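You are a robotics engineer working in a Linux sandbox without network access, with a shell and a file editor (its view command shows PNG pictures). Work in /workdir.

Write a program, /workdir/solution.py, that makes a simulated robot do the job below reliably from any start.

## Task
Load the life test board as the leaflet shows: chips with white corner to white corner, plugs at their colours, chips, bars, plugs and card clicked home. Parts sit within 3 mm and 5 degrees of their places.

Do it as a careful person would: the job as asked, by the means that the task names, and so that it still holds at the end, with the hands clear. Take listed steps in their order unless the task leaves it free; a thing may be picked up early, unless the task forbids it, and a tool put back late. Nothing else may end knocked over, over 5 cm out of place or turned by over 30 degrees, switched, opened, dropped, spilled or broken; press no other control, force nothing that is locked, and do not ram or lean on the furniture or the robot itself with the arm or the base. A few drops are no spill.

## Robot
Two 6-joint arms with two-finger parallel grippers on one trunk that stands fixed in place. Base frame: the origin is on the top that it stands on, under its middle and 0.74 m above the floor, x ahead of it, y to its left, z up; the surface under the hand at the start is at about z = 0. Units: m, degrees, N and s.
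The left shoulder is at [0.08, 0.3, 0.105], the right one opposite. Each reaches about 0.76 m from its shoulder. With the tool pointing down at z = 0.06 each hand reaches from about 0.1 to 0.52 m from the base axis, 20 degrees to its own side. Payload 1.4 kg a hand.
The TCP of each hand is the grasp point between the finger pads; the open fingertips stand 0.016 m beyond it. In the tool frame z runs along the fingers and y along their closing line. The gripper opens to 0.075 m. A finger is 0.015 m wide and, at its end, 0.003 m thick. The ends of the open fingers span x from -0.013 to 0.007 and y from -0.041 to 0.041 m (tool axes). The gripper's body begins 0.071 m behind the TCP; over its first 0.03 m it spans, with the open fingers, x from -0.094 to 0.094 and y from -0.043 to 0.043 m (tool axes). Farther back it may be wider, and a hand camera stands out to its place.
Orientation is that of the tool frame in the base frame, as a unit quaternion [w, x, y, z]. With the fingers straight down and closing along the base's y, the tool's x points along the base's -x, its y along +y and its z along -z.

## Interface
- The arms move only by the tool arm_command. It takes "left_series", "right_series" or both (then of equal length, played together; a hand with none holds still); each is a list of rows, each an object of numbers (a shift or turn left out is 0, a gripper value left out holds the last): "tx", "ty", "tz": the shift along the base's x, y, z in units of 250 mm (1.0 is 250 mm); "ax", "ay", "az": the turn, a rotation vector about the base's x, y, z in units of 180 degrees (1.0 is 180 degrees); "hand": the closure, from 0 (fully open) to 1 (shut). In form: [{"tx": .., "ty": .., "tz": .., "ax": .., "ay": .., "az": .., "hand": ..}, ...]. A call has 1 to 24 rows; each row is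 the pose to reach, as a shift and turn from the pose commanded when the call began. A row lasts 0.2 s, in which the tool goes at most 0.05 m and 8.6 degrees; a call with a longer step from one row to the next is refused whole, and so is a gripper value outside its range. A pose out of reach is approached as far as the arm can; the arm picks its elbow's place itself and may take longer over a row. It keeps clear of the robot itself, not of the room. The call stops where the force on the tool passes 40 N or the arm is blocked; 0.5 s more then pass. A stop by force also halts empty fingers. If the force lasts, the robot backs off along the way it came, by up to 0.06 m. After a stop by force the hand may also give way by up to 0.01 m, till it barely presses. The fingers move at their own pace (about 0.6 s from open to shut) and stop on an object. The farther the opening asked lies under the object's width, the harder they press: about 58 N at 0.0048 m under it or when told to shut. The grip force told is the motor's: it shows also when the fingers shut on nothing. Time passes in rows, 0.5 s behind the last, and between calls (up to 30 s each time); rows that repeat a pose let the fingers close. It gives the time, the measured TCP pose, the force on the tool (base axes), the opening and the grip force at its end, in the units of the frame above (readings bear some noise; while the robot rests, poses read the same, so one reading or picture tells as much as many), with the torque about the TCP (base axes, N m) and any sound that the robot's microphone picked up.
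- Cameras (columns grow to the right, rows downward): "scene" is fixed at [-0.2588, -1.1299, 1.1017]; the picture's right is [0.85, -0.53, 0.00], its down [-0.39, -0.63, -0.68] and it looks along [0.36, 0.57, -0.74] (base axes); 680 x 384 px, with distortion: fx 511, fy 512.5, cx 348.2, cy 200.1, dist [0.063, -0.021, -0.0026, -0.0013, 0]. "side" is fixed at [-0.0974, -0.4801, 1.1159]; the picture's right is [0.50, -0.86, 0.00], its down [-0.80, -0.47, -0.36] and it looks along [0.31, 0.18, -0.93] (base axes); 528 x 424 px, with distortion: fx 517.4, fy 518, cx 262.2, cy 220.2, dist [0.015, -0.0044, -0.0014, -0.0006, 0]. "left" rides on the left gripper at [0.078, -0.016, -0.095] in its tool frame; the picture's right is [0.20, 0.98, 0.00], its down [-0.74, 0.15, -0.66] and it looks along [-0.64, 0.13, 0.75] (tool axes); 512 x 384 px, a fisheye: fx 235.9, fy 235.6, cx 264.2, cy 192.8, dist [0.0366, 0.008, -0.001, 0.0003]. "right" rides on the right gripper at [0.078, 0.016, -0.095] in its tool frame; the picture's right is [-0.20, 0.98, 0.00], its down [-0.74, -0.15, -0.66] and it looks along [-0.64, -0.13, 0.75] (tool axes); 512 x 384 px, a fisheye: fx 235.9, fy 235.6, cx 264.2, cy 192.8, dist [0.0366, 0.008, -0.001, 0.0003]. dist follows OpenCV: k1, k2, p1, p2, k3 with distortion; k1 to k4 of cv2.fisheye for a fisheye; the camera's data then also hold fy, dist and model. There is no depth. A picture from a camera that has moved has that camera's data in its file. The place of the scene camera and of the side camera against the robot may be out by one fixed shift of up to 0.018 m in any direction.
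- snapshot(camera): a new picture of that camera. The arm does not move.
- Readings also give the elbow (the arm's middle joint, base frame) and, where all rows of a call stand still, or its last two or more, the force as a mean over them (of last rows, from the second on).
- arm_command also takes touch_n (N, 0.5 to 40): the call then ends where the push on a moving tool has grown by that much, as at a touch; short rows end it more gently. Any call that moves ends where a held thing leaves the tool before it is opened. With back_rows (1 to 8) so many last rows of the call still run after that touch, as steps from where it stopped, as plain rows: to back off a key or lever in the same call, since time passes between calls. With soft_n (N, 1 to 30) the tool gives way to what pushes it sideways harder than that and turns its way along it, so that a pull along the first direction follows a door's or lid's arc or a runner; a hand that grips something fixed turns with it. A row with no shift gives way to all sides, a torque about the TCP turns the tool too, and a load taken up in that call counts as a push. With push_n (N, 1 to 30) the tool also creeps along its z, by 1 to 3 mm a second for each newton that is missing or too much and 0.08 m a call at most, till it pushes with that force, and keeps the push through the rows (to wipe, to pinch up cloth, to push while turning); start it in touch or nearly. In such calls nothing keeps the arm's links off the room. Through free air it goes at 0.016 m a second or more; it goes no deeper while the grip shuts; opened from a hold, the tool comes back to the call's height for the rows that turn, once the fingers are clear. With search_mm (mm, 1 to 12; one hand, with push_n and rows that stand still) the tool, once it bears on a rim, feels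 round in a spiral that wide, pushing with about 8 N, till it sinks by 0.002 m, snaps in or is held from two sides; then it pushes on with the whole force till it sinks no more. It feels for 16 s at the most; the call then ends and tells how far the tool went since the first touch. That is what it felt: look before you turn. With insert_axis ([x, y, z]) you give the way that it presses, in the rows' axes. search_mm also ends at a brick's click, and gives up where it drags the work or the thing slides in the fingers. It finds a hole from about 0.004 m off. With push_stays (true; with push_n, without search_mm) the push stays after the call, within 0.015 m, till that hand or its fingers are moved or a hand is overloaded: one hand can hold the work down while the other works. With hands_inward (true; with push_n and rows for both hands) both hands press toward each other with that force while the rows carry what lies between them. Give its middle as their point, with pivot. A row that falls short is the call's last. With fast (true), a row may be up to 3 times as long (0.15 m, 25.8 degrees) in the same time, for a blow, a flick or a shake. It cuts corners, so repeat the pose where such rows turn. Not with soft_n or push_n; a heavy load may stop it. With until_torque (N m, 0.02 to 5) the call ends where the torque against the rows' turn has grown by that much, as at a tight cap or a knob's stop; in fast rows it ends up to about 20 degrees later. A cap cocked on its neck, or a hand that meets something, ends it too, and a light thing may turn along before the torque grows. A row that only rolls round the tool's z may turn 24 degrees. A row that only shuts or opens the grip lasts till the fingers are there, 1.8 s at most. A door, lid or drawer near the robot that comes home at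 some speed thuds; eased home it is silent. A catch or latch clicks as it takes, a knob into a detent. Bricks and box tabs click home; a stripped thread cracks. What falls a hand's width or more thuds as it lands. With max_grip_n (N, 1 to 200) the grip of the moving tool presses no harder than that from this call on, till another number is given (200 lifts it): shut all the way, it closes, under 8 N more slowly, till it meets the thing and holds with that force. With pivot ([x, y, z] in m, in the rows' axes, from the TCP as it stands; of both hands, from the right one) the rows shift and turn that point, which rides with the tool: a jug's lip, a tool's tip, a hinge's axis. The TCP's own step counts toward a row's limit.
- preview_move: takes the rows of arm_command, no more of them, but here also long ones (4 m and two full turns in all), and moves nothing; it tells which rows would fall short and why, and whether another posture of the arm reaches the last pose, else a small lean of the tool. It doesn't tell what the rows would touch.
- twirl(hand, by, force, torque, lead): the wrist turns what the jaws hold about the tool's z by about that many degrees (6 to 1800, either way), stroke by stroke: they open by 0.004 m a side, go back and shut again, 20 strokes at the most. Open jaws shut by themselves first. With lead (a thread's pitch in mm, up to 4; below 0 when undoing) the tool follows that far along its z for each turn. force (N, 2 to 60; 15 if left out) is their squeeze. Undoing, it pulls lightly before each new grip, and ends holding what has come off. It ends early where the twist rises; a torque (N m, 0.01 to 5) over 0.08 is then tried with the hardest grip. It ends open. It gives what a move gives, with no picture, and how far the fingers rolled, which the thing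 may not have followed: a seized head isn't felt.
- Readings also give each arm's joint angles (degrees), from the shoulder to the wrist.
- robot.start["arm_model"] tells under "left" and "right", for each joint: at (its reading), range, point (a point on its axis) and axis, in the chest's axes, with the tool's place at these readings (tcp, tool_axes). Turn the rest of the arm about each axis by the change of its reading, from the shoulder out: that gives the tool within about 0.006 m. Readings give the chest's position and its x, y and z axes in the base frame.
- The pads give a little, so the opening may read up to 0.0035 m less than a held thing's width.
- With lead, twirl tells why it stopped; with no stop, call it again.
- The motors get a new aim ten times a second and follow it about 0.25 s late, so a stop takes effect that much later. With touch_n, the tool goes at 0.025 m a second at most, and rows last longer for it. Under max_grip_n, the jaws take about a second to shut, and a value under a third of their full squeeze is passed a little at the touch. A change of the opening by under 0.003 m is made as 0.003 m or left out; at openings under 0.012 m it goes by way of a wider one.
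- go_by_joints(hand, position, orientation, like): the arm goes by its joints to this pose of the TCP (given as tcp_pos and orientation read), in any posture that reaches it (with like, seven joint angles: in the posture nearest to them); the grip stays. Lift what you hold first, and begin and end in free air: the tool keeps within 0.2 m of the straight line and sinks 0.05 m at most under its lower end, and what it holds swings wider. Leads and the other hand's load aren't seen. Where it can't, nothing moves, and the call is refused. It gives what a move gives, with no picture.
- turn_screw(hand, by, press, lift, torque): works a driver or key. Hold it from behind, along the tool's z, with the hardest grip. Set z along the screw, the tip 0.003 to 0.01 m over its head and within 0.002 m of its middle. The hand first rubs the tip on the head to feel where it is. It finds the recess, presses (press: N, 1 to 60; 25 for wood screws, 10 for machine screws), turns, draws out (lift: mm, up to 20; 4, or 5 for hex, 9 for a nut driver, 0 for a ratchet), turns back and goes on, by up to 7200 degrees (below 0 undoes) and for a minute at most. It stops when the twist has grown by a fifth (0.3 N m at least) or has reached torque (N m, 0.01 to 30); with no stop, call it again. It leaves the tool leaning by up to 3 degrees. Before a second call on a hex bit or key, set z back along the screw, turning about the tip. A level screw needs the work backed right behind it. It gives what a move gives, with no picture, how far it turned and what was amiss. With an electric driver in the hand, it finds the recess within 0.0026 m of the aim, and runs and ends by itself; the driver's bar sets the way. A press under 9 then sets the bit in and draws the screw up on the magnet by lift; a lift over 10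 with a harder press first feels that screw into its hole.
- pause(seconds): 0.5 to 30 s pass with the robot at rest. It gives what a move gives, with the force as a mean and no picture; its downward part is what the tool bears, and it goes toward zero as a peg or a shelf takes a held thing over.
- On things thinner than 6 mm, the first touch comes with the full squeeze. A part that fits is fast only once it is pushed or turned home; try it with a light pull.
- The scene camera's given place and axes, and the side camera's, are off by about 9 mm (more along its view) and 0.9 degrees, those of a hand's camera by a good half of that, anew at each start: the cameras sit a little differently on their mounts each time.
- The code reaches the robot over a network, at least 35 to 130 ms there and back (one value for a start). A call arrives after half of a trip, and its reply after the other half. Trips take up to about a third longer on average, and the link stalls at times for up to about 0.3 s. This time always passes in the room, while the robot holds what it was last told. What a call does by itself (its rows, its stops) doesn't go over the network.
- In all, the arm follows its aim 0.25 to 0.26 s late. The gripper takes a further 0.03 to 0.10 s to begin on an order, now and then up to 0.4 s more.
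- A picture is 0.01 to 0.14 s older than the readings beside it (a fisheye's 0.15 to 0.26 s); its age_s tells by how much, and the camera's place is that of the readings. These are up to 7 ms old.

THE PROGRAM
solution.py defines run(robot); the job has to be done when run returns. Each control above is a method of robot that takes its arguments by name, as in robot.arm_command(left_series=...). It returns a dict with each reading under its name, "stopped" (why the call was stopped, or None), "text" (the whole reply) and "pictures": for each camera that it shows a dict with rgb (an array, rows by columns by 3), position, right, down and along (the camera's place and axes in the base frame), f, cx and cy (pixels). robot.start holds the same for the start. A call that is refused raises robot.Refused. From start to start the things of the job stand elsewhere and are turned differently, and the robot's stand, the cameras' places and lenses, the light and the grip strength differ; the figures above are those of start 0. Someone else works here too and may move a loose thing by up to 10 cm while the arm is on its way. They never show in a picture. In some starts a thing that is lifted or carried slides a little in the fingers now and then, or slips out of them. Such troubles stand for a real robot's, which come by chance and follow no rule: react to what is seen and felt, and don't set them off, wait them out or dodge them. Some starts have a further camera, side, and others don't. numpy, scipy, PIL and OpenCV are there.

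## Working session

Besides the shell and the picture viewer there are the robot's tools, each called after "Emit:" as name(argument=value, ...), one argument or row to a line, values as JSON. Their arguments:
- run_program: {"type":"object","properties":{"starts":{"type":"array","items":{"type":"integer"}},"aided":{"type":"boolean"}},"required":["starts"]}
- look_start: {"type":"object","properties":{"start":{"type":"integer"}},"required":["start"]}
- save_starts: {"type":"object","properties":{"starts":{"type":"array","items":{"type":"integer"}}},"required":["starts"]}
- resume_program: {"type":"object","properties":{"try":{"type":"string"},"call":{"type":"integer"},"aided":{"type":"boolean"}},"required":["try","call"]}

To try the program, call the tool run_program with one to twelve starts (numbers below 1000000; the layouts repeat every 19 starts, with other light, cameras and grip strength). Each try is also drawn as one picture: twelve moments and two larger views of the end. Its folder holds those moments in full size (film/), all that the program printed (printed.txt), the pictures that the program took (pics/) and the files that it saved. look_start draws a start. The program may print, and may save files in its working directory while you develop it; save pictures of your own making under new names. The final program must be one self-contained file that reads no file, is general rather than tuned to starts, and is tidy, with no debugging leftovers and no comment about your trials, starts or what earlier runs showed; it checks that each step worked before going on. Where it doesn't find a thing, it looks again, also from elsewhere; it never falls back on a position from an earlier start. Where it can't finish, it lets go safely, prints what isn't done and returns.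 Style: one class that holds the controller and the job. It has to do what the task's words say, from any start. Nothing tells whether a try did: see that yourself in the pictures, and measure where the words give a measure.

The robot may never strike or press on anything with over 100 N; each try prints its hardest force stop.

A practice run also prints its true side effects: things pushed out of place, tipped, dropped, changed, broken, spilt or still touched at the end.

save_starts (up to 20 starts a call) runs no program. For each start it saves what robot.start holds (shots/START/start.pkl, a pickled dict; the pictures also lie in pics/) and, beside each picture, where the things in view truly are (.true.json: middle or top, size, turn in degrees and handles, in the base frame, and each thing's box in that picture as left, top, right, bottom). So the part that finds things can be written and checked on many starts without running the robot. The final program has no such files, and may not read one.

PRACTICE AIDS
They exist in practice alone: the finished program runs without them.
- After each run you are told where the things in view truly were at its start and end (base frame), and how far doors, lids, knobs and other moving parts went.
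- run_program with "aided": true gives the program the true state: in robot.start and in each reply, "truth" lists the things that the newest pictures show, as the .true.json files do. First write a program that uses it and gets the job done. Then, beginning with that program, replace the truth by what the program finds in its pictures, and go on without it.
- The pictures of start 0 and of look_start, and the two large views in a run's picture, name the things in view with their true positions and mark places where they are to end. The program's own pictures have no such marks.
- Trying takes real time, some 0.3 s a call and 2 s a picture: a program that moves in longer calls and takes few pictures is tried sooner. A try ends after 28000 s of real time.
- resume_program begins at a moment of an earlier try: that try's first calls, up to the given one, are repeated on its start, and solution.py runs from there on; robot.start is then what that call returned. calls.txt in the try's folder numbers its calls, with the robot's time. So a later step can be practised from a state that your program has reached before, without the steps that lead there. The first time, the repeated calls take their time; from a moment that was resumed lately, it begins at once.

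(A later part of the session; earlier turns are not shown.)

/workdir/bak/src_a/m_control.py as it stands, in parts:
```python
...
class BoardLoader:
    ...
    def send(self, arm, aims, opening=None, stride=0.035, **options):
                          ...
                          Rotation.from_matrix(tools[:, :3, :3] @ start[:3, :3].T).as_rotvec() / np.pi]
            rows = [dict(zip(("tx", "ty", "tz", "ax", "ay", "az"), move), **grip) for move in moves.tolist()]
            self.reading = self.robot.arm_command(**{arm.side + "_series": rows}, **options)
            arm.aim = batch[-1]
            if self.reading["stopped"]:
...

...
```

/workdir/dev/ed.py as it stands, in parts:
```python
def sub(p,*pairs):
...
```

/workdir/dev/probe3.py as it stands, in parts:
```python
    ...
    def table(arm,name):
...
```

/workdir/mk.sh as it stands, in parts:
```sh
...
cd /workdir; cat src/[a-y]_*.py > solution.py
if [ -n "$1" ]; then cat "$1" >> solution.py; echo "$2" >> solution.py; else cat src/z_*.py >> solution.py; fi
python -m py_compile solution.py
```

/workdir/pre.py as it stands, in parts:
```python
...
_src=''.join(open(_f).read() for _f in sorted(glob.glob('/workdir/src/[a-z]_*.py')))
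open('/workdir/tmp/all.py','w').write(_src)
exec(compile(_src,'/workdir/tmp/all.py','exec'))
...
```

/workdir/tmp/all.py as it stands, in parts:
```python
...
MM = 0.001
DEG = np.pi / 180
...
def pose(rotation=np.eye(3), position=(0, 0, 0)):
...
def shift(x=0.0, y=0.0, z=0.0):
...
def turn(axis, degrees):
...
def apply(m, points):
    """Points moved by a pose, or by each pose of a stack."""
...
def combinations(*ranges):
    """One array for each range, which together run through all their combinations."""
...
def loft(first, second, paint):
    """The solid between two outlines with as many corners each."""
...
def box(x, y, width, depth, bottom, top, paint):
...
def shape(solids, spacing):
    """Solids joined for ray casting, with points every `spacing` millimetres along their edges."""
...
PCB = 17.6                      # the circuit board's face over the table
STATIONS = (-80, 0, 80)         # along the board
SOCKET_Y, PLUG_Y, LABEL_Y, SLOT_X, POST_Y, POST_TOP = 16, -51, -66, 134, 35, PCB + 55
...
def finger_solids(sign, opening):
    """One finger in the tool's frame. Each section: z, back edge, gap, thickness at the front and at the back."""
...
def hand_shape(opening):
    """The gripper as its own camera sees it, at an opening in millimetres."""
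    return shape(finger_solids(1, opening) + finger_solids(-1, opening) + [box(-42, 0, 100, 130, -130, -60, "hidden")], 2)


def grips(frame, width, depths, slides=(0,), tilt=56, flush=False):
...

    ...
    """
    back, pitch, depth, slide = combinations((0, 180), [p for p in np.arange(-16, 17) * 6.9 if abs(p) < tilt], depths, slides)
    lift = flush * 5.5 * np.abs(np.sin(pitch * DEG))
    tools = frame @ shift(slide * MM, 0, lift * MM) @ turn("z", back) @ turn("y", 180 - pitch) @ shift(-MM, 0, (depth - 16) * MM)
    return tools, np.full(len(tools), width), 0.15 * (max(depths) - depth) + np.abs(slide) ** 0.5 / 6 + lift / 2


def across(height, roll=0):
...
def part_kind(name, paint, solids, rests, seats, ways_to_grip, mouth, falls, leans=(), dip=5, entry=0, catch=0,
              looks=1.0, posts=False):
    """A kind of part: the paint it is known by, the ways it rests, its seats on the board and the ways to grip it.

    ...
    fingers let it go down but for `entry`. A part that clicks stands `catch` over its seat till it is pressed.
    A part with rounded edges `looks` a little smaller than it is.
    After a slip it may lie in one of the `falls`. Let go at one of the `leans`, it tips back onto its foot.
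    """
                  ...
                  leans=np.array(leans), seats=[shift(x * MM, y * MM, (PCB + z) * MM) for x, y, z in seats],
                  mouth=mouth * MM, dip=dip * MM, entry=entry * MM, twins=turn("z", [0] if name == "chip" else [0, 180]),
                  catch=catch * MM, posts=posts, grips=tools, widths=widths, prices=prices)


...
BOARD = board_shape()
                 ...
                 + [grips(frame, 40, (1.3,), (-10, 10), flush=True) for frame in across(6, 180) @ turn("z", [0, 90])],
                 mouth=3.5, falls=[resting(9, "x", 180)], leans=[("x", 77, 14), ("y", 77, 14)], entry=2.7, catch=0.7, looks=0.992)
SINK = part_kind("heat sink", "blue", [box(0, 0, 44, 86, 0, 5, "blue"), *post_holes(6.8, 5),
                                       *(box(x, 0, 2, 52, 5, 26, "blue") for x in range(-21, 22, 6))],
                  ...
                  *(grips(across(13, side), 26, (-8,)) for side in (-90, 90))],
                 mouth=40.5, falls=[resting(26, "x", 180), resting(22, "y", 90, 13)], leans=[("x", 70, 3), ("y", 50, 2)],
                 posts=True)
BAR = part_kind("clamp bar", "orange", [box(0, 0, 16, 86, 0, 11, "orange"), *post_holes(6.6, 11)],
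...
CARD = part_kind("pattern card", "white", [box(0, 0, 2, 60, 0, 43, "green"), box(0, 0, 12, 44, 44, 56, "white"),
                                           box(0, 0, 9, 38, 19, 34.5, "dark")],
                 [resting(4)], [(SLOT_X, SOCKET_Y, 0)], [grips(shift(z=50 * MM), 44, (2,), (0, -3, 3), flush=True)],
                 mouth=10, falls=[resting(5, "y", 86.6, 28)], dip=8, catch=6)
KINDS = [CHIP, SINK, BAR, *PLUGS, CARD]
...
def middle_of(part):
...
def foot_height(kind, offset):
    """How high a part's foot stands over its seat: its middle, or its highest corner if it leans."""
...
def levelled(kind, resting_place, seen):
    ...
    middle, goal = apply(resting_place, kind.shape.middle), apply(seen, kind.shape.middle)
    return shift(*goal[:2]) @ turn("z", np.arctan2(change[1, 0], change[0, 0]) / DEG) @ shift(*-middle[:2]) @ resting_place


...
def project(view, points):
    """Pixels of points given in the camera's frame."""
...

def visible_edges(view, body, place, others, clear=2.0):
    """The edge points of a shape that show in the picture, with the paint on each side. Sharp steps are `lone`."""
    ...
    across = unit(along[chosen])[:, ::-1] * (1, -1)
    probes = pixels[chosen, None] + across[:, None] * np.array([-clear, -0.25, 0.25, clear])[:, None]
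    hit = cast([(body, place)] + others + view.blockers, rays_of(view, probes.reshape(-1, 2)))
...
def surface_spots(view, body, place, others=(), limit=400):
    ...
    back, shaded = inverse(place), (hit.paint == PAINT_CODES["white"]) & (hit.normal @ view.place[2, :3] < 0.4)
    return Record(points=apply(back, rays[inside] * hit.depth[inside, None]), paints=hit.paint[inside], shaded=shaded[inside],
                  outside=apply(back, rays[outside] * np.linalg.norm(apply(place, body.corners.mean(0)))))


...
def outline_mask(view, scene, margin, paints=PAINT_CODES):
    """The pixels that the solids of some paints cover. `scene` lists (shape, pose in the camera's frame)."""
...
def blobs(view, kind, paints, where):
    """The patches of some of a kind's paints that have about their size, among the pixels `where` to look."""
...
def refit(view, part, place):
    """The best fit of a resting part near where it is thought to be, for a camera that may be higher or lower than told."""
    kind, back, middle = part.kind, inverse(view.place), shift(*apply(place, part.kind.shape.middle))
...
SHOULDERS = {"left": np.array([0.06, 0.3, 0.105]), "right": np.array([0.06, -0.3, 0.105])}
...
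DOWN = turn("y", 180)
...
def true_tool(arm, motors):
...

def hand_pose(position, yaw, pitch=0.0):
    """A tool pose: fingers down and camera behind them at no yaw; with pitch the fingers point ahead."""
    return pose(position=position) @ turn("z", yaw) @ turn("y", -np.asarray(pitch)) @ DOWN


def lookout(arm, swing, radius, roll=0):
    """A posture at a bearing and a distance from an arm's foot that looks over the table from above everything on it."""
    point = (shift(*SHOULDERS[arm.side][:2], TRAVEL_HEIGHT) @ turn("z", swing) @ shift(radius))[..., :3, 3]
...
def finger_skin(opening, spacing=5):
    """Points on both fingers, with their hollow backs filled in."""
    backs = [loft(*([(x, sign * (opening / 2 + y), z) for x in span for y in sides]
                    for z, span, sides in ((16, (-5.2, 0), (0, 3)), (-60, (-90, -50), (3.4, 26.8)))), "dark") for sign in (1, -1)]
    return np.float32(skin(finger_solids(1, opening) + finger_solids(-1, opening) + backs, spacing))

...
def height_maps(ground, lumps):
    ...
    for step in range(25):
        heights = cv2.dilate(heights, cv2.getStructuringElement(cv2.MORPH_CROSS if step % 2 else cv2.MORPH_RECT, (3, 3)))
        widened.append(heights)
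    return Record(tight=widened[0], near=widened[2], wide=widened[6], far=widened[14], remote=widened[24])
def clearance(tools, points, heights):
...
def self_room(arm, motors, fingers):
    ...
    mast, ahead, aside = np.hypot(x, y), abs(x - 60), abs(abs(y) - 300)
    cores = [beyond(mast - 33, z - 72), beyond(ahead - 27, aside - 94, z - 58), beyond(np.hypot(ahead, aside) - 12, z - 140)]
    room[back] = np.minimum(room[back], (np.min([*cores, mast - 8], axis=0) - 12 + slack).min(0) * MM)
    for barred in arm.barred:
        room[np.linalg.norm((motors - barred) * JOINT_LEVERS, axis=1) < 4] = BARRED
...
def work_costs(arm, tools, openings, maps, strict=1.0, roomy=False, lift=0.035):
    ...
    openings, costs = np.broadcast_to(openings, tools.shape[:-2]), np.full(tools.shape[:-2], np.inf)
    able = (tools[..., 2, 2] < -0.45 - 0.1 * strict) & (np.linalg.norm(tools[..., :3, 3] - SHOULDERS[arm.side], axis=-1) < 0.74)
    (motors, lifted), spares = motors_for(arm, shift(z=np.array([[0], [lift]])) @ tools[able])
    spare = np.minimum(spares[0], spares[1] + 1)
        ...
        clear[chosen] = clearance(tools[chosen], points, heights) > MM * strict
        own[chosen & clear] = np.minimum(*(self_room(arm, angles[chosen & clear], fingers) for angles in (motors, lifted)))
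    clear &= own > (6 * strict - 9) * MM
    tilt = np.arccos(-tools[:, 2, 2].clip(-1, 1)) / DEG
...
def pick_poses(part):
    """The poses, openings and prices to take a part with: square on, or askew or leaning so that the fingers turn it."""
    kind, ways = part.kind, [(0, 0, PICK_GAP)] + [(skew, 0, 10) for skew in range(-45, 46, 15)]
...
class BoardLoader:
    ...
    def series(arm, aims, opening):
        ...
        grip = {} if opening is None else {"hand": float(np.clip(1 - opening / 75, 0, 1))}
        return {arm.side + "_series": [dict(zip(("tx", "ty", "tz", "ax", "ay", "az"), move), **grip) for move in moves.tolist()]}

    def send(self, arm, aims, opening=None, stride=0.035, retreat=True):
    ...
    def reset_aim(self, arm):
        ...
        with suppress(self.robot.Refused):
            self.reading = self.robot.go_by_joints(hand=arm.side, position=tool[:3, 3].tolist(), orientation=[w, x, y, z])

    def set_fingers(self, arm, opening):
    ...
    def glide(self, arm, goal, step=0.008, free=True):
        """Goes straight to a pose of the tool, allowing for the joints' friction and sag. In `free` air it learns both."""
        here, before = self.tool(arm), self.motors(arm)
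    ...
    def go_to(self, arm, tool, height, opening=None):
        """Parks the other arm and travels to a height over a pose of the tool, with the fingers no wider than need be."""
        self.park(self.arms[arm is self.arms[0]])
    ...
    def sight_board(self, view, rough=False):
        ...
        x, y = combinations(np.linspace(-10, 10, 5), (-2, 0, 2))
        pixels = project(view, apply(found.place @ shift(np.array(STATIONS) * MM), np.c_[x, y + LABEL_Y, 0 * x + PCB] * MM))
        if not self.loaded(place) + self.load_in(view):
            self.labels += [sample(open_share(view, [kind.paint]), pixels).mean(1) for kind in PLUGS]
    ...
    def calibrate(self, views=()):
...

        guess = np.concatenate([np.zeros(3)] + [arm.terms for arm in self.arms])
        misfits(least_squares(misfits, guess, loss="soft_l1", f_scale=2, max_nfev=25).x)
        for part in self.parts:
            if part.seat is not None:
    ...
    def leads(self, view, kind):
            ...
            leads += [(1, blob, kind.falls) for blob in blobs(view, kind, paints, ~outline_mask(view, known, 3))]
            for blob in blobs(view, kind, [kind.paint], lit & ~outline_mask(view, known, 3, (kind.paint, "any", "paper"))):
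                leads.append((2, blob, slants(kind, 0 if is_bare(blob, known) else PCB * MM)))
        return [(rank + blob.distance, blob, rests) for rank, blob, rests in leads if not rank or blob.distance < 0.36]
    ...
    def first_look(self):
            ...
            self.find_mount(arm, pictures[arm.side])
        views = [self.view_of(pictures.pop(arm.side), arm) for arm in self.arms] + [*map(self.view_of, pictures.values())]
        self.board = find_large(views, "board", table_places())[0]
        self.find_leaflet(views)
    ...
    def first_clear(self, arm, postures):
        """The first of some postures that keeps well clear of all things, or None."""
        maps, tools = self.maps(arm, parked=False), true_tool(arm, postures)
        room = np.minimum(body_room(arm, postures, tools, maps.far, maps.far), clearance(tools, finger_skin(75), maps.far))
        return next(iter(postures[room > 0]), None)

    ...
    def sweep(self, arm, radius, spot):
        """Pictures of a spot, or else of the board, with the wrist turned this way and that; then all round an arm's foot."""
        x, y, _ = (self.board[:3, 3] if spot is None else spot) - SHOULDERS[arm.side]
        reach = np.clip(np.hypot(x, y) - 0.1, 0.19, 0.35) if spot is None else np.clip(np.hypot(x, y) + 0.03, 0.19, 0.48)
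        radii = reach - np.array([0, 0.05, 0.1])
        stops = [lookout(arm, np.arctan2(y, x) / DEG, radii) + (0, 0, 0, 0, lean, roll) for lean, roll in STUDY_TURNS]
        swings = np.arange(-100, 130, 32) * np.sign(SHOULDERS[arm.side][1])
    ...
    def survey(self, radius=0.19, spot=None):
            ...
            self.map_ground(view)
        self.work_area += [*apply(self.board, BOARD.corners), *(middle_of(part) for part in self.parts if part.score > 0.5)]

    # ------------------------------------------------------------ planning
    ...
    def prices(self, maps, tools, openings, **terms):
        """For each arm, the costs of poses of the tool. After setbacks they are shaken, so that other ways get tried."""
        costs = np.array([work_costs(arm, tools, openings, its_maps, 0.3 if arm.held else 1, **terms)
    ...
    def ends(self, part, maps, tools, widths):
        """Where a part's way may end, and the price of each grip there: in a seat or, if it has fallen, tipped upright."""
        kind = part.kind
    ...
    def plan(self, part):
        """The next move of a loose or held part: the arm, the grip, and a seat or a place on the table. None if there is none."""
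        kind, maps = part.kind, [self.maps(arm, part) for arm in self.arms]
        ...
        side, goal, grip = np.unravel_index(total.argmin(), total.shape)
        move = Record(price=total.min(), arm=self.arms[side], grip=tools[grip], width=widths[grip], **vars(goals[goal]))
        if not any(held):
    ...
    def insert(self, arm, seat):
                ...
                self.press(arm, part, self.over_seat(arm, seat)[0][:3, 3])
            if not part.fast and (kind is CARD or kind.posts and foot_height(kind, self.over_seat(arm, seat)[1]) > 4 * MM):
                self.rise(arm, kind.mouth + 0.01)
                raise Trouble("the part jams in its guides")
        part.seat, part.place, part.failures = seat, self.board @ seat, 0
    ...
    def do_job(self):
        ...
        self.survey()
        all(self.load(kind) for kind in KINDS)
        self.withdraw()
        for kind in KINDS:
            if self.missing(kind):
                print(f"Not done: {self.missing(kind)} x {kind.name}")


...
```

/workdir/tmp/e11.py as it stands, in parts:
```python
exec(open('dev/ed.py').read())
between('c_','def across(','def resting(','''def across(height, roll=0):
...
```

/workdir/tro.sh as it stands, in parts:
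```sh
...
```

```bash
cd /workdir && cp -r src bak/src_m && cat > tmp/e1.py <<'EOF'
exec(open('dev/ed.py').read())
sub('c_', '''    return shape(finger_solids(1, opening) + finger_solids(-1, opening) + [box(-42, 0, 100, 130, -130, -60, "hidden")], 2)
''','''    body = box(-42, 0, 100, 130, -130, -60, "hidden")
    return shape(finger_solids(1, opening) + finger_solids(-1, opening) + [body], 2)
''','''    back, pitch, depth, slide = combinations((0, 180), [p for p in np.arange(-16, 17) * 6.9 if abs(p) < tilt], depths, slides)
''','''    pitches = np.arange(-16, 17) * 6.9
    back, pitch, depth, slide = combinations((0, 180), pitches[np.abs(pitches) < tilt], depths, slides)
''','''turn("y", 180 - pitch) @ shift(-MM, 0, (depth - 16) * MM)
    return tools, np.full(len(tools), width), 0.15 * (max(depths) - depth) + np.abs(slide) ** 0.5 / 6 + lift / 2
''','''turn("y", 180 - pitch)
    prices = 0.15 * (max(depths) - depth) + np.abs(slide) ** 0.5 / 6 + lift / 2
    return tools @ shift(-MM, 0, (depth - 16) * MM), np.full(len(tools), width), prices
''','''entry=entry * MM, twins=turn("z", [0] if name == "chip" else [0, 180]),
                  catch=catch * MM, posts=posts, grips=tools, widths=widths, prices=prices)''','''entry=entry * MM, catch=catch * MM, posts=posts,
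                  twins=turn("z", twins), grips=tools, widths=widths, prices=prices)''',
'looks=1.0, posts=False):','looks=1.0, posts=False, twins=(0, 180)):',
'    A part with rounded edges `looks` a little smaller than it is.\n','    A part with rounded edges `looks` a little smaller than it is. Turned by any of `twins`, it fits as well.\n',
'''leans=[("x", 77, 14), ("y", 77, 14)], entry=2.7, catch=0.7, looks=0.992)''','''leans=[("x", 77, 14), ("y", 77, 14)],
                 entry=2.7, catch=0.7, looks=0.992, twins=(0,))''',
''' leans=[("x", 70, 3), ("y", 50, 2)],
                 posts=True)''','''
                 leans=[("x", 70, 3), ("y", 50, 2)], posts=True)''',
'''    return shift(*goal[:2]) @ turn("z", np.arctan2(change[1, 0], change[0, 0]) / DEG) @ shift(*-middle[:2]) @ resting_place
''','''    yaw = np.arctan2(change[1, 0], change[0, 0]) / DEG
    return shift(*goal[:2]) @ turn("z", yaw) @ shift(*-middle[:2]) @ resting_place
''')
sub('d_','''    return Record(points=apply(back, rays[inside] * hit.depth[inside, None]), paints=hit.paint[inside], shaded=shaded[inside],
                  outside=apply(back, rays[outside] * np.linalg.norm(apply(place, body.corners.mean(0)))))
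''','''    distance = np.linalg.norm(apply(place, body.corners.mean(0)))
    return Record(points=apply(back, rays[inside] * hit.depth[inside, None]), paints=hit.paint[inside],
                  shaded=shaded[inside], outside=apply(back, rays[outside] * distance))
''',', others, clear=2.0):',', others):','np.array([-clear, -0.25, 0.25, clear])','np.array([-2, -0.25, 0.25, 2])')
sub('e_','"""The best fit of a resting part near where it is thought to be, for a camera that may be higher or lower than told."""','"""The best fit of a resting part near a place, for a camera that may be higher or lower than told."""')
sub('f_','''"""A posture at a bearing and a distance from an arm's foot that looks over the table from above everything on it."""''','''"""A posture at a bearing and a distance from an arm's foot that looks down from above all things."""''',
'''def hand_pose(position, yaw, pitch=0.0):
    """A tool pose: fingers down and camera behind them at no yaw; with pitch the fingers point ahead."""
    return pose(position=position) @ turn("z", yaw) @ turn("y", -np.asarray(pitch)) @ DOWN
''','''def hand_pose(position, yaw):
    """A tool pose with the fingers down and, at no yaw, the camera behind them."""
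    return pose(position=position) @ turn("z", yaw) @ DOWN
''')
sub('g_','''    backs = [loft(*([(x, sign * (opening / 2 + y), z) for x in span for y in sides]
                    for z, span, sides in ((16, (-5.2, 0), (0, 3)), (-60, (-90, -50), (3.4, 26.8)))), "dark") for sign in (1, -1)]
''','''    sections = [(16, (-5.2, 0), (0, 3)), (-60, (-90, -50), (3.4, 26.8))]
    backs = [loft(*([(x, sign * (opening / 2 + y), z) for x in xs for y in ys] for z, xs, ys in sections), "dark")
             for sign in (1, -1)]
''','''        heights = cv2.dilate(heights, cv2.getStructuringElement(cv2.MORPH_CROSS if step % 2 else cv2.MORPH_RECT, (3, 3)))
''','''        brush = cv2.getStructuringElement(cv2.MORPH_CROSS if step % 2 else cv2.MORPH_RECT, (3, 3))
        heights = cv2.dilate(heights, brush)
''','''z - 58), beyond(np.hypot(ahead, aside) - 12, z - 140)]
    room[back] = np.minimum(room[back], (np.min([*cores, mast - 8], axis=0)''','''z - 58),
             mast - 8, beyond(np.hypot(ahead, aside) - 12, z - 140)]
    room[back] = np.minimum(room[back], (np.min(cores, axis=0)''',
'''    able = (tools[..., 2, 2] < -0.45 - 0.1 * strict) & (np.linalg.norm(tools[..., :3, 3] - SHOULDERS[arm.side], axis=-1) < 0.74)
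''','''    able = tools[..., 2, 2] < -0.45 - 0.1 * strict
    able &= np.linalg.norm(tools[..., :3, 3] - SHOULDERS[arm.side], axis=-1) < 0.74
''','''        own[chosen & clear] = np.minimum(*(self_room(arm, angles[chosen & clear], fingers) for angles in (motors, lifted)))
''','''        chosen &= clear
        own[chosen] = np.minimum(self_room(arm, motors[chosen], fingers), self_room(arm, lifted[chosen], fingers))
''','"""The poses, openings and prices to take a part with: square on, or askew or leaning so that the fingers turn it."""','"""Poses, openings and prices to take a part with: square on, or askew or leaning so that the fingers turn it."""')
sub('m_','''        return {arm.side + "_series": [dict(zip(("tx", "ty", "tz", "ax", "ay", "az"), move), **grip) for move in moves.tolist()]}
''','''        rows = [dict(zip(("tx", "ty", "tz", "ax", "ay", "az"), move), **grip) for move in moves.tolist()]
        return {arm.side + "_series": rows}
''','''position=tool[:3, 3].tolist(), orientation=[w, x, y, z])''','''position=tool[:3, 3].tolist(),
                                                   orientation=[w, x, y, z])''',
'''"""Goes straight to a pose of the tool, allowing for the joints' friction and sag. In `free` air it learns both."""''','''"""Goes straight to a tool pose, allowing for the joints' friction and sag. In `free` air it learns both."""''',
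'"""Parks the other arm and travels to a height over a pose of the tool, with the fingers no wider than need be."""','"""Parks the other arm and travels to a height over a tool pose, with the fingers no wider than need be."""')
sub('n_','''        pixels = project(view, apply(found.place @ shift(np.array(STATIONS) * MM), np.c_[x, y + LABEL_Y, 0 * x + PCB] * MM))
''','''        label = np.c_[x, y + LABEL_Y, 0 * x + PCB] * MM
        pixels = project(view, apply(found.place @ shift(np.array(STATIONS) * MM), label))
''','''            for blob in blobs(view, kind, [kind.paint], lit & ~outline_mask(view, known, 3, (kind.paint, "any", "paper"))):
''','''            alike = outline_mask(view, known, 3, (kind.paint, "any", "paper"))
            for blob in blobs(view, kind, [kind.paint], lit & ~alike):
''','''for arm in self.arms] + [*map(self.view_of, pictures.values())]
''','''for arm in self.arms]
        views += [self.view_of(picture) for picture in pictures.values()]
''','''        maps, tools = self.maps(arm, parked=False), true_tool(arm, postures)
        room = np.minimum(body_room(arm, postures, tools, maps.far, maps.far), clearance(tools, finger_skin(75), maps.far))
''','''        far, tools = self.maps(arm, parked=False).far, true_tool(arm, postures)
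        room = np.minimum(body_room(arm, postures, tools, far, far), clearance(tools, finger_skin(75), far))
''','''"""Pictures of a spot, or else of the board, with the wrist turned this way and that; then all round an arm's foot."""''','''"""Pictures of a spot, or else of the board, from several angles; then all round an arm's foot."""''',
'''        reach = np.clip(np.hypot(x, y) - 0.1, 0.19, 0.35) if spot is None else np.clip(np.hypot(x, y) + 0.03, 0.19, 0.48)
        radii = reach - np.array([0, 0.05, 0.1])
''','''        reach = min(np.hypot(x, y) - 0.1, 0.35) if spot is None else min(np.hypot(x, y) + 0.03, 0.48)
        radii = max(reach, 0.19) - np.array([0, 0.05, 0.1])
''','''        self.work_area += [*apply(self.board, BOARD.corners), *(middle_of(part) for part in self.parts if part.score > 0.5)]
''','''        self.work_area += list(apply(self.board, BOARD.corners))
        self.work_area += [middle_of(part) for part in self.parts if part.score > 0.5]
''')
sub('o_','"""For each arm, the costs of poses of the tool. After setbacks they are shaken, so that other ways get tried."""','"""For each arm, the costs of tool poses. After setbacks they are shaken, so that other ways get tried."""',
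'''"""Where a part's way may end, and the price of each grip there: in a seat or, if it has fallen, tipped upright."""''','''"""Where a part's way may end, and each grip's price there: in a seat or, if it fell, tipped upright."""''',
'"""The next move of a loose or held part: the arm, the grip, and a seat or a place on the table. None if there is none."""','"""The next move of a loose or held part, or None: the arm, the grip, and a seat or a place on the table."""',
'move = Record(price=total.min(), arm=','move = Record(arm=')
sub('p_','''            if not part.fast and (kind is CARD or kind.posts and foot_height(kind, self.over_seat(arm, seat)[1]) > 4 * MM):
''','''            if not part.fast and (kind is CARD or kind.posts
                                  and foot_height(kind, self.over_seat(arm, seat)[1]) > 4 * MM):
''','''        all(self.load(kind) for kind in KINDS)
''','''        for kind in KINDS:
            if not self.load(kind):
                break
''')
EOF
python tmp/e1.py
sed -i 's#then cat "$1" >> solution.py;#then sed -i "s/move = Record(arm=/move = Record(price=total.min(), arm=/" solution.py; cat "$1" >> solution.py;#' mk.sh
sed -i "s#^open('/workdir/tmp/all.py','w')#_src=_src.replace('move = Record(arm=','move = Record(price=total.min(), arm=');open('/workdir/tmp/all.py','w')#" pre.py
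./mk.sh; python tmp/lint.py; head -3 dev/off.py; python tmp/t15.py 6 14; ./mk.sh dev/trace.py; grep -c "price=total" solution.py
```

```text
unused ['run', '__init__']
fields {'weight'}
fit_held ['self']
1895 120 [111, 0, 0]
exec(open("/workdir/pre.py").read())
from truth import truth
class Fake:
6 13 wh:R0s>0(25)R49>41R0>0
14 13 ye:L0s>0(22)R49>41L0>0 re:R49s>41(36)R34>34
1
```

Emit:
run_program(
  starts=[209,211,212,213,216,217],
)

```text
start 209: the program ran to its end; ended at 1135 s after 866 calls; force stops 0; side effects: none; picture: runs/044_start209/film.png
truly, at the start (base frame, m): heat sink middle [0.345, 0.092, 0.013], turned -12.0 degrees; heat sink middle [0.1, 0.072, 0.013], turned 66.0 degrees; heat sink middle [0.438, -0.177, 0.013], turned 173.0 degrees; ceramic chip middle [0.219, 0.037, 0.017], turned -92.0 degrees; clamp bar middle [0.289, -0.646, 0.006], turned -89.0 degrees; red load plug middle [0.17, -0.757, 0.007], turned 131.0 degrees; ceramic chip middle [0.216, -0.038, 0.017], turned -92.0 degrees; clamp bar middle [0.275, -0.682, 0.006], turned -90.0 degrees; yellow load plug middle [0.121, -0.496, 0.007], turned -147.0 degrees; ceramic chip middle [0.213, -0.113, 0.017], turned -92.0 degrees; clamp bar middle [0.248, -0.774, 0.006], turned -112.0 degrees; white load plug middle [0.091, -0.583, 0.007], turned 52.0 degrees; pattern card middle [0.318, -0.57, 0.032], turned -85.0 degrees; board leaflet middle [0.56, -0.46, 0.133], turned -82.0 degrees; card block middle [0.318, -0.569, 0.007], turned -85.0 degrees; chip stand middle [0.216, -0.038, 0.006], turned -92.0 degrees
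truly, at the end (base frame, m): heat sink middle [0.255, -0.35, 0.045], turned -90.0 degrees; heat sink middle [0.256, -0.27, 0.045], turned 90.0 degrees; heat sink middle [0.255, -0.43, 0.045], turned 90.0 degrees; ceramic chip middle [0.256, -0.43, 0.028], turned -90.0 degrees; clamp bar middle [0.256, -0.35, 0.064], turned -90.0 degrees; red load plug middle [0.189, -0.27, 0.033], turned -90.0 degrees; clamp bar middle [0.256, -0.27, 0.064], turned -90.0 degrees; yellow load plug middle [0.189, -0.351, 0.033], turned 90.0 degrees; ceramic chip middle [0.256, -0.27, 0.028], turned -90.0 degrees; clamp bar middle [0.256, -0.43, 0.064], turned -90.0 degrees; white load plug middle [0.19, -0.43, 0.033], turned -90.0 degrees; pattern card middle [0.256, -0.485, 0.046], turned -90.0 degrees; plug carrier middle [0.18, -0.635, 0.005], turned -90.0 degrees

start 211: the program ran to its end; ended at 1163 s after 875 calls; force stops 0; side effects: none; picture: runs/044_start211/film.png
truly, at the start (base frame, m): heat sink middle [0.395, 0.101, 0.013], turned -175.0 degrees; heat sink middle [0.357, -0.051, 0.013], turned -67.0 degrees; heat sink middle [0.422, -0.143, 0.013], turned 62.0 degrees; ceramic chip middle [0.146, 0.063, 0.017], turned -65.0 degrees; clamp bar middle [0.36, -0.643, 0.006], turned -98.0 degrees; red load plug middle [-0.006, -0.723, 0.007], turned 136.0 degrees; ceramic chip middle [0.177, -0.005, 0.017], turned -65.0 degrees; clamp bar middle [0.263, -0.694, 0.006], turned -96.0 degrees; yellow load plug middle [0.141, -0.492, 0.007], turned -9.0 degrees; ceramic chip middle [0.209, -0.073, 0.017], turned -65.0 degrees; clamp bar middle [0.384, -0.717, 0.006], turned -72.0 degrees; white load plug middle [0.108, -0.679, 0.007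], turned 101.0 degrees; pattern card middle [0.327, -0.582, 0.032], turned -95.0 degrees; board leaflet middle [0.554, -0.431, 0.133], turned -84.0 degrees; card block middle [0.327, -0.581, 0.007], turned -95.0 degrees; chip stand middle [0.177, -0.005, 0.006], turned -65.0 degrees
truly, at the end (base frame, m): heat sink middle [0.256, -0.43, 0.045], turned 90.0 degrees; heat sink middle [0.255, -0.35, 0.045], turned -90.0 degrees; heat sink middle [0.256, -0.27, 0.045], turned -90.0 degrees; clamp bar middle [0.256, -0.43, 0.064], turned -90.0 degrees; red load plug middle [0.189, -0.27, 0.032], turned -90.0 degrees; clamp bar middle [0.256, -0.35, 0.064], turned -90.0 degrees; yellow load plug middle [0.189, -0.35, 0.032], turned 89.0 degrees; clamp bar middle [0.256, -0.27, 0.064], turned 90.0 degrees; white load plug middle [0.19, -0.43, 0.032], turned 90.0 degrees; pattern card middle [0.256, -0.484, 0.046], turned -90.0 degrees; plug carrier middle [0.18, -0.635, 0.005], turned -90.0 degrees

start 212: the program ran to its end; ended at 953 s after 805 calls; force stops 0; side effects: none; picture: runs/044_start212/film.png
truly, at the start (base frame, m): heat sink middle [0.337, -0.102, 0.013], turned -110.0 degrees; heat sink middle [0.332, 0.045, 0.013], turned 11.0 degrees; heat sink middle [0.125, 0.062, 0.013], turned -80.0 degrees; ceramic chip middle [0.235, 0.065, 0.017], turned -90.0 degrees; clamp bar middle [0.27, -0.631, 0.006], turned -103.0 degrees; red load plug middle [0.305, -0.693, 0.007], turned 58.0 degrees; ceramic chip middle [0.235, -0.01, 0.017], turned -90.0 degrees; clamp bar middle [0.382, -0.688, 0.006], turned 123.0 degrees; yellow load plug middle [0.1, -0.5, 0.007], turned -3.0 degrees; ceramic chip middle [0.236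, -0.085, 0.017], turned -90.0 degrees; clamp bar middle [0.243, -0.772, 0.006], turned 104.0 degrees; white load plug middle [0.177, -0.607, 0.018], turned -84.0 degrees; pattern card middle [0.257, -0.568, 0.032], turned -82.0 degrees; board leaflet middle [0.566, -0.328, 0.133], turned -78.0 degrees; card block middle [0.257, -0.567, 0.007], turned -82.0 degrees; chip stand middle [0.235, -0.01, 0.006], turned -90.0 degrees
truly, at the end (base frame, m): heat sink middle [0.255, -0.27, 0.045], turned -90.0 degrees; heat sink middle [0.256, -0.43, 0.045], turned -90.0 degrees; heat sink middle [0.256, -0.35, 0.045], turned -90.0 degrees; ceramic chip middle [0.256, -0.35, 0.028], turned -90.0 degrees; clamp bar middle [0.256, -0.35, 0.064], turned -90.0 degrees; red load plug middle [0.189, -0.269, 0.033], turned -90.0 degrees; ceramic chip middle [0.256, -0.43, 0.028], turned -90.0 degrees; clamp bar middle [0.256, -0.27, 0.064], turned -90.0 degrees; yellow load plug middle [0.189, -0.35, 0.032], turned -90.0 degrees; ceramic chip middle [0.256, -0.27, 0.028], turned -90.0 degrees; clamp bar middle [0.256, -0.43, 0.064], turned -90.0 degrees; white load plug middle [0.19, -0.43, 0.032], turned -90.0 degrees; pattern card middle [0.256, -0.484, 0.047], turned -91.0 degrees; plug carrier middle [0.177, -0.607, 0.005], turned -84.0 degrees

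start 213: the program ran to its end; ended at 1022 s after 802 calls; force stops 0; side effects: none; picture: runs/044_start213/film.png
truly, at the start (base frame, m): heat sink middle [0.379, 0.073, 0.013], turned 102.0 degrees; heat sink middle [0.138, 0.088, 0.013], turned 105.0 degrees; heat sink middle [0.298, -0.132, 0.013], turned 55.0 degrees; ceramic chip middle [0.197, 0.001, 0.017], turned -124.0 degrees; clamp bar middle [0.272, -0.606, 0.006], turned -101.0 degrees; red load plug middle [-0.005, -0.633, 0.007], turned -5.0 degrees; ceramic chip middle [0.155, -0.061, 0.017], turned -124.0 degrees; clamp bar middle [0.389, -0.686, 0.006], turned -89.0 degrees; yellow load plug middle [0.126, -0.618, 0.007], turned 109.0 degrees; ceramic chip middle [0.113, -0.123, 0.017], turned -124.0 degrees; clamp bar middle [0.305, -0.76, 0.006], turned 160.0 degrees; white load plug middle [0.189, -0.6, 0.018], turned -87.0 degrees; pattern card middle [0.386, -0.552, 0.032], turned -104.0 degrees; board leaflet middle [0.539, -0.235, 0.133], turned -111.0 degrees; card block middle [0.386, -0.55, 0.007], turned -104.0 degrees; chip stand middle [0.155, -0.061, 0.006], turned -124.0 degrees
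truly, at the end (base frame, m): heat sink middle [0.255, -0.35, 0.045], turned 90.0 degrees; heat sink middle [0.257, -0.43, 0.045], turned 90.0 degrees; heat sink middle [0.256, -0.27, 0.045], turned 90.0 degrees; ceramic chip middle [0.256, -0.43, 0.028], turned -90.0 degrees; clamp bar middle [0.256, -0.27, 0.064], turned -90.0 degrees; red load plug middle [0.189, -0.27, 0.032], turned 90.0 degrees; clamp bar middle [0.256, -0.43, 0.064], turned -90.0 degrees; yellow load plug middle [0.189, -0.35, 0.033], turned 90.0 degrees; clamp bar middle [0.256, -0.35, 0.064], turned -90.0 degrees; white load plug middle [0.189, -0.43, 0.032], turned -91.0 degrees; pattern card middle [0.256, -0.484, 0.046], turned 90.0 degrees; plug carrier middle [0.188, -0.6, 0.005], turned -87.0 degrees

start 216: the program ran to its end; ended at 979 s after 804 calls; force stops 0; side effects: none; picture: runs/044_start216/film.png
truly, at the start (base frame, m): heat sink middle [0.205, 0.159, 0.013], turned -116.0 degrees; heat sink middle [0.385, -0.303, 0.013], turned -175.0 degrees; heat sink middle [0.368, -0.108, 0.013], turned -59.0 degrees; ceramic chip middle [0.239, 0.025, 0.017], turned -99.0 degrees; clamp bar middle [0.365, -0.665, 0.006], turned -178.0 degrees; red load plug middle [0.307, -0.679, 0.007], turned -175.0 degrees; ceramic chip middle [0.228, -0.049, 0.017], turned -99.0 degrees; clamp bar middle [0.25, -0.586, 0.006], turned 53.0 degrees; yellow load plug middle [0.086, -0.566, 0.018], turned -88.0 degrees; ceramic chip middle [0.217, -0.123, 0.017], turned -99.0 degrees; clamp bar middle [0.251, -0.678, 0.006], turned -172.0 degrees; white load plug middle [0.037, -0.587, 0.007], turned 174.0 degrees; pattern card middle [0.381, -0.533, 0.032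], turned -107.0 degrees; board leaflet middle [0.562, -0.448, 0.133], turned -83.0 degrees; card block middle [0.382, -0.532, 0.007], turned -107.0 degrees; chip stand middle [0.228, -0.049, 0.006], turned -99.0 degrees
truly, at the end (base frame, m): heat sink middle [0.257, -0.27, 0.045], turned -90.0 degrees; heat sink middle [0.255, -0.43, 0.045], turned -90.0 degrees; heat sink middle [0.255, -0.35, 0.045], turned -90.0 degrees; clamp bar middle [0.256, -0.43, 0.064], turned -90.0 degrees; red load plug middle [0.189, -0.27, 0.033], turned -89.0 degrees; ceramic chip middle [0.256, -0.43, 0.028], turned -90.0 degrees; clamp bar middle [0.256, -0.27, 0.064], turned 90.0 degrees; yellow load plug middle [0.189, -0.35, 0.033], turned -90.0 degrees; clamp bar middle [0.256, -0.35, 0.064], turned -90.0 degrees; white load plug middle [0.19, -0.43, 0.032], turned -89.0 degrees; pattern card middle [0.256, -0.484, 0.046], turned -90.0 degrees; plug carrier middle [0.088, -0.621, 0.005], turned -88.0 degrees

start 217: the program ran to its end; ended at 1102 s after 858 calls; force stops 0; side effects: none; picture: runs/044_start217/film.png
truly, at the start (base frame, m): heat sink middle [0.339, 0.07, 0.013], turned 21.0 degrees; heat sink middle [0.195, 0.083, 0.013], turned 79.0 degrees; heat sink middle [0.346, -0.187, 0.013], turned -141.0 degrees; ceramic chip middle [0.162, -0.022, 0.017], turned -106.0 degrees; clamp bar middle [0.352, -0.535, 0.006], turned -159.0 degrees; red load plug middle [0.098, -0.68, 0.018], turned -115.0 degrees; ceramic chip middle [0.14, -0.094, 0.017], turned -106.0 degrees; clamp bar middle [0.322, -0.623, 0.006], turned -103.0 degrees; yellow load plug middle [0.146, -0.581, 0.018], turned -115.0 degrees; ceramic chip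 middle [0.119, -0.165, 0.017], turned -106.0 degrees; clamp bar middle [0.477, -0.601, 0.006], turned -33.0 degrees; white load plug middle [0.111, -0.508, 0.007], turned 154.0 degrees; pattern card middle [0.241, -0.562, 0.032], turned -97.0 degrees; board leaflet middle [0.575, -0.273, 0.133], turned -77.0 degrees; card block middle [0.242, -0.56, 0.007], turned -97.0 degrees; chip stand middle [0.14, -0.094, 0.006], turned -106.0 degrees
truly, at the end (base frame, m): heat sink middle [0.256, -0.35, 0.045], turned -90.0 degrees; heat sink middle [0.255, -0.43, 0.045], turned 90.0 degrees; heat sink middle [0.255, -0.27, 0.045], turned -90.0 degrees; ceramic chip middle [0.256, -0.35, 0.028], turned -90.0 degrees; clamp bar middle [0.256, -0.35, 0.064], turned -90.0 degrees; red load plug middle [0.189, -0.27, 0.033], turned 90.0 degrees; clamp bar middle [0.256, -0.27, 0.064], turned -90.0 degrees; yellow load plug middle [0.189, -0.35, 0.032], turned -91.0 degrees; clamp bar middle [0.256, -0.43, 0.064], turned -90.0 degrees; white load plug middle [0.189, -0.43, 0.032], turned 91.0 degrees; pattern card middle [0.256, -0.484, 0.046], turned -90.0 degrees; plug carrier middle [0.121, -0.63, 0.005], turned -116.0 degrees; card block middle [0.242, -0.561, 0.007], turned -97.0 degrees
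```

```bash
cd /workdir && cp -r src bak/src_n; ./tro.sh 044; for d in runs/044*; do echo -n "$(grep -c "snap\|click" $d/trace.txt) "; done; grep -h "heard" runs/044*/trace.txt | sed 's/.*heard.: //' | sort | uniq -c
```

```text
runs/044_start209: END cpu 202 MB 347 missing [0, 0, 0, 0, 0, 0, 0]
#288 TROUBLE Trouble('the move was stopped') < attempt step pick rise glide send
runs/044_start211: END cpu 188 MB 577 missing [0, 0, 0, 0, 0, 0, 0]
#686 TROUBLE Trouble('the move was stopped') < attempt step put_down lower glide
runs/044_start212: END cpu 137 MB 609 missing [0, 0, 0, 0, 0, 0, 0]
runs/044_start213: END cpu 155 MB 626 missing [0, 0, 0, 0, 0, 0, 0]
#233 TROUBLE Trouble("the part isn't where it was") < attempt step pick refind
runs/044_start216: END cpu 158 MB 384 missing [0, 0, 0, 0, 0, 0, 0]
#232 TROUBLE Trouble("the part isn't where it was") < attempt step pick refind
runs/044_start217: END cpu 150 MB 486 missing [0, 0, 0, 0, 0, 0, 0]
#485 TROUBLE Trouble("the part isn't where it was") < attempt step pick refind
#564 TROUBLE Trouble("the part isn't where it was") < attempt step pick refind
10 11 10 10 10 10      60 'snap'}
      1 'snap, pop'}
```

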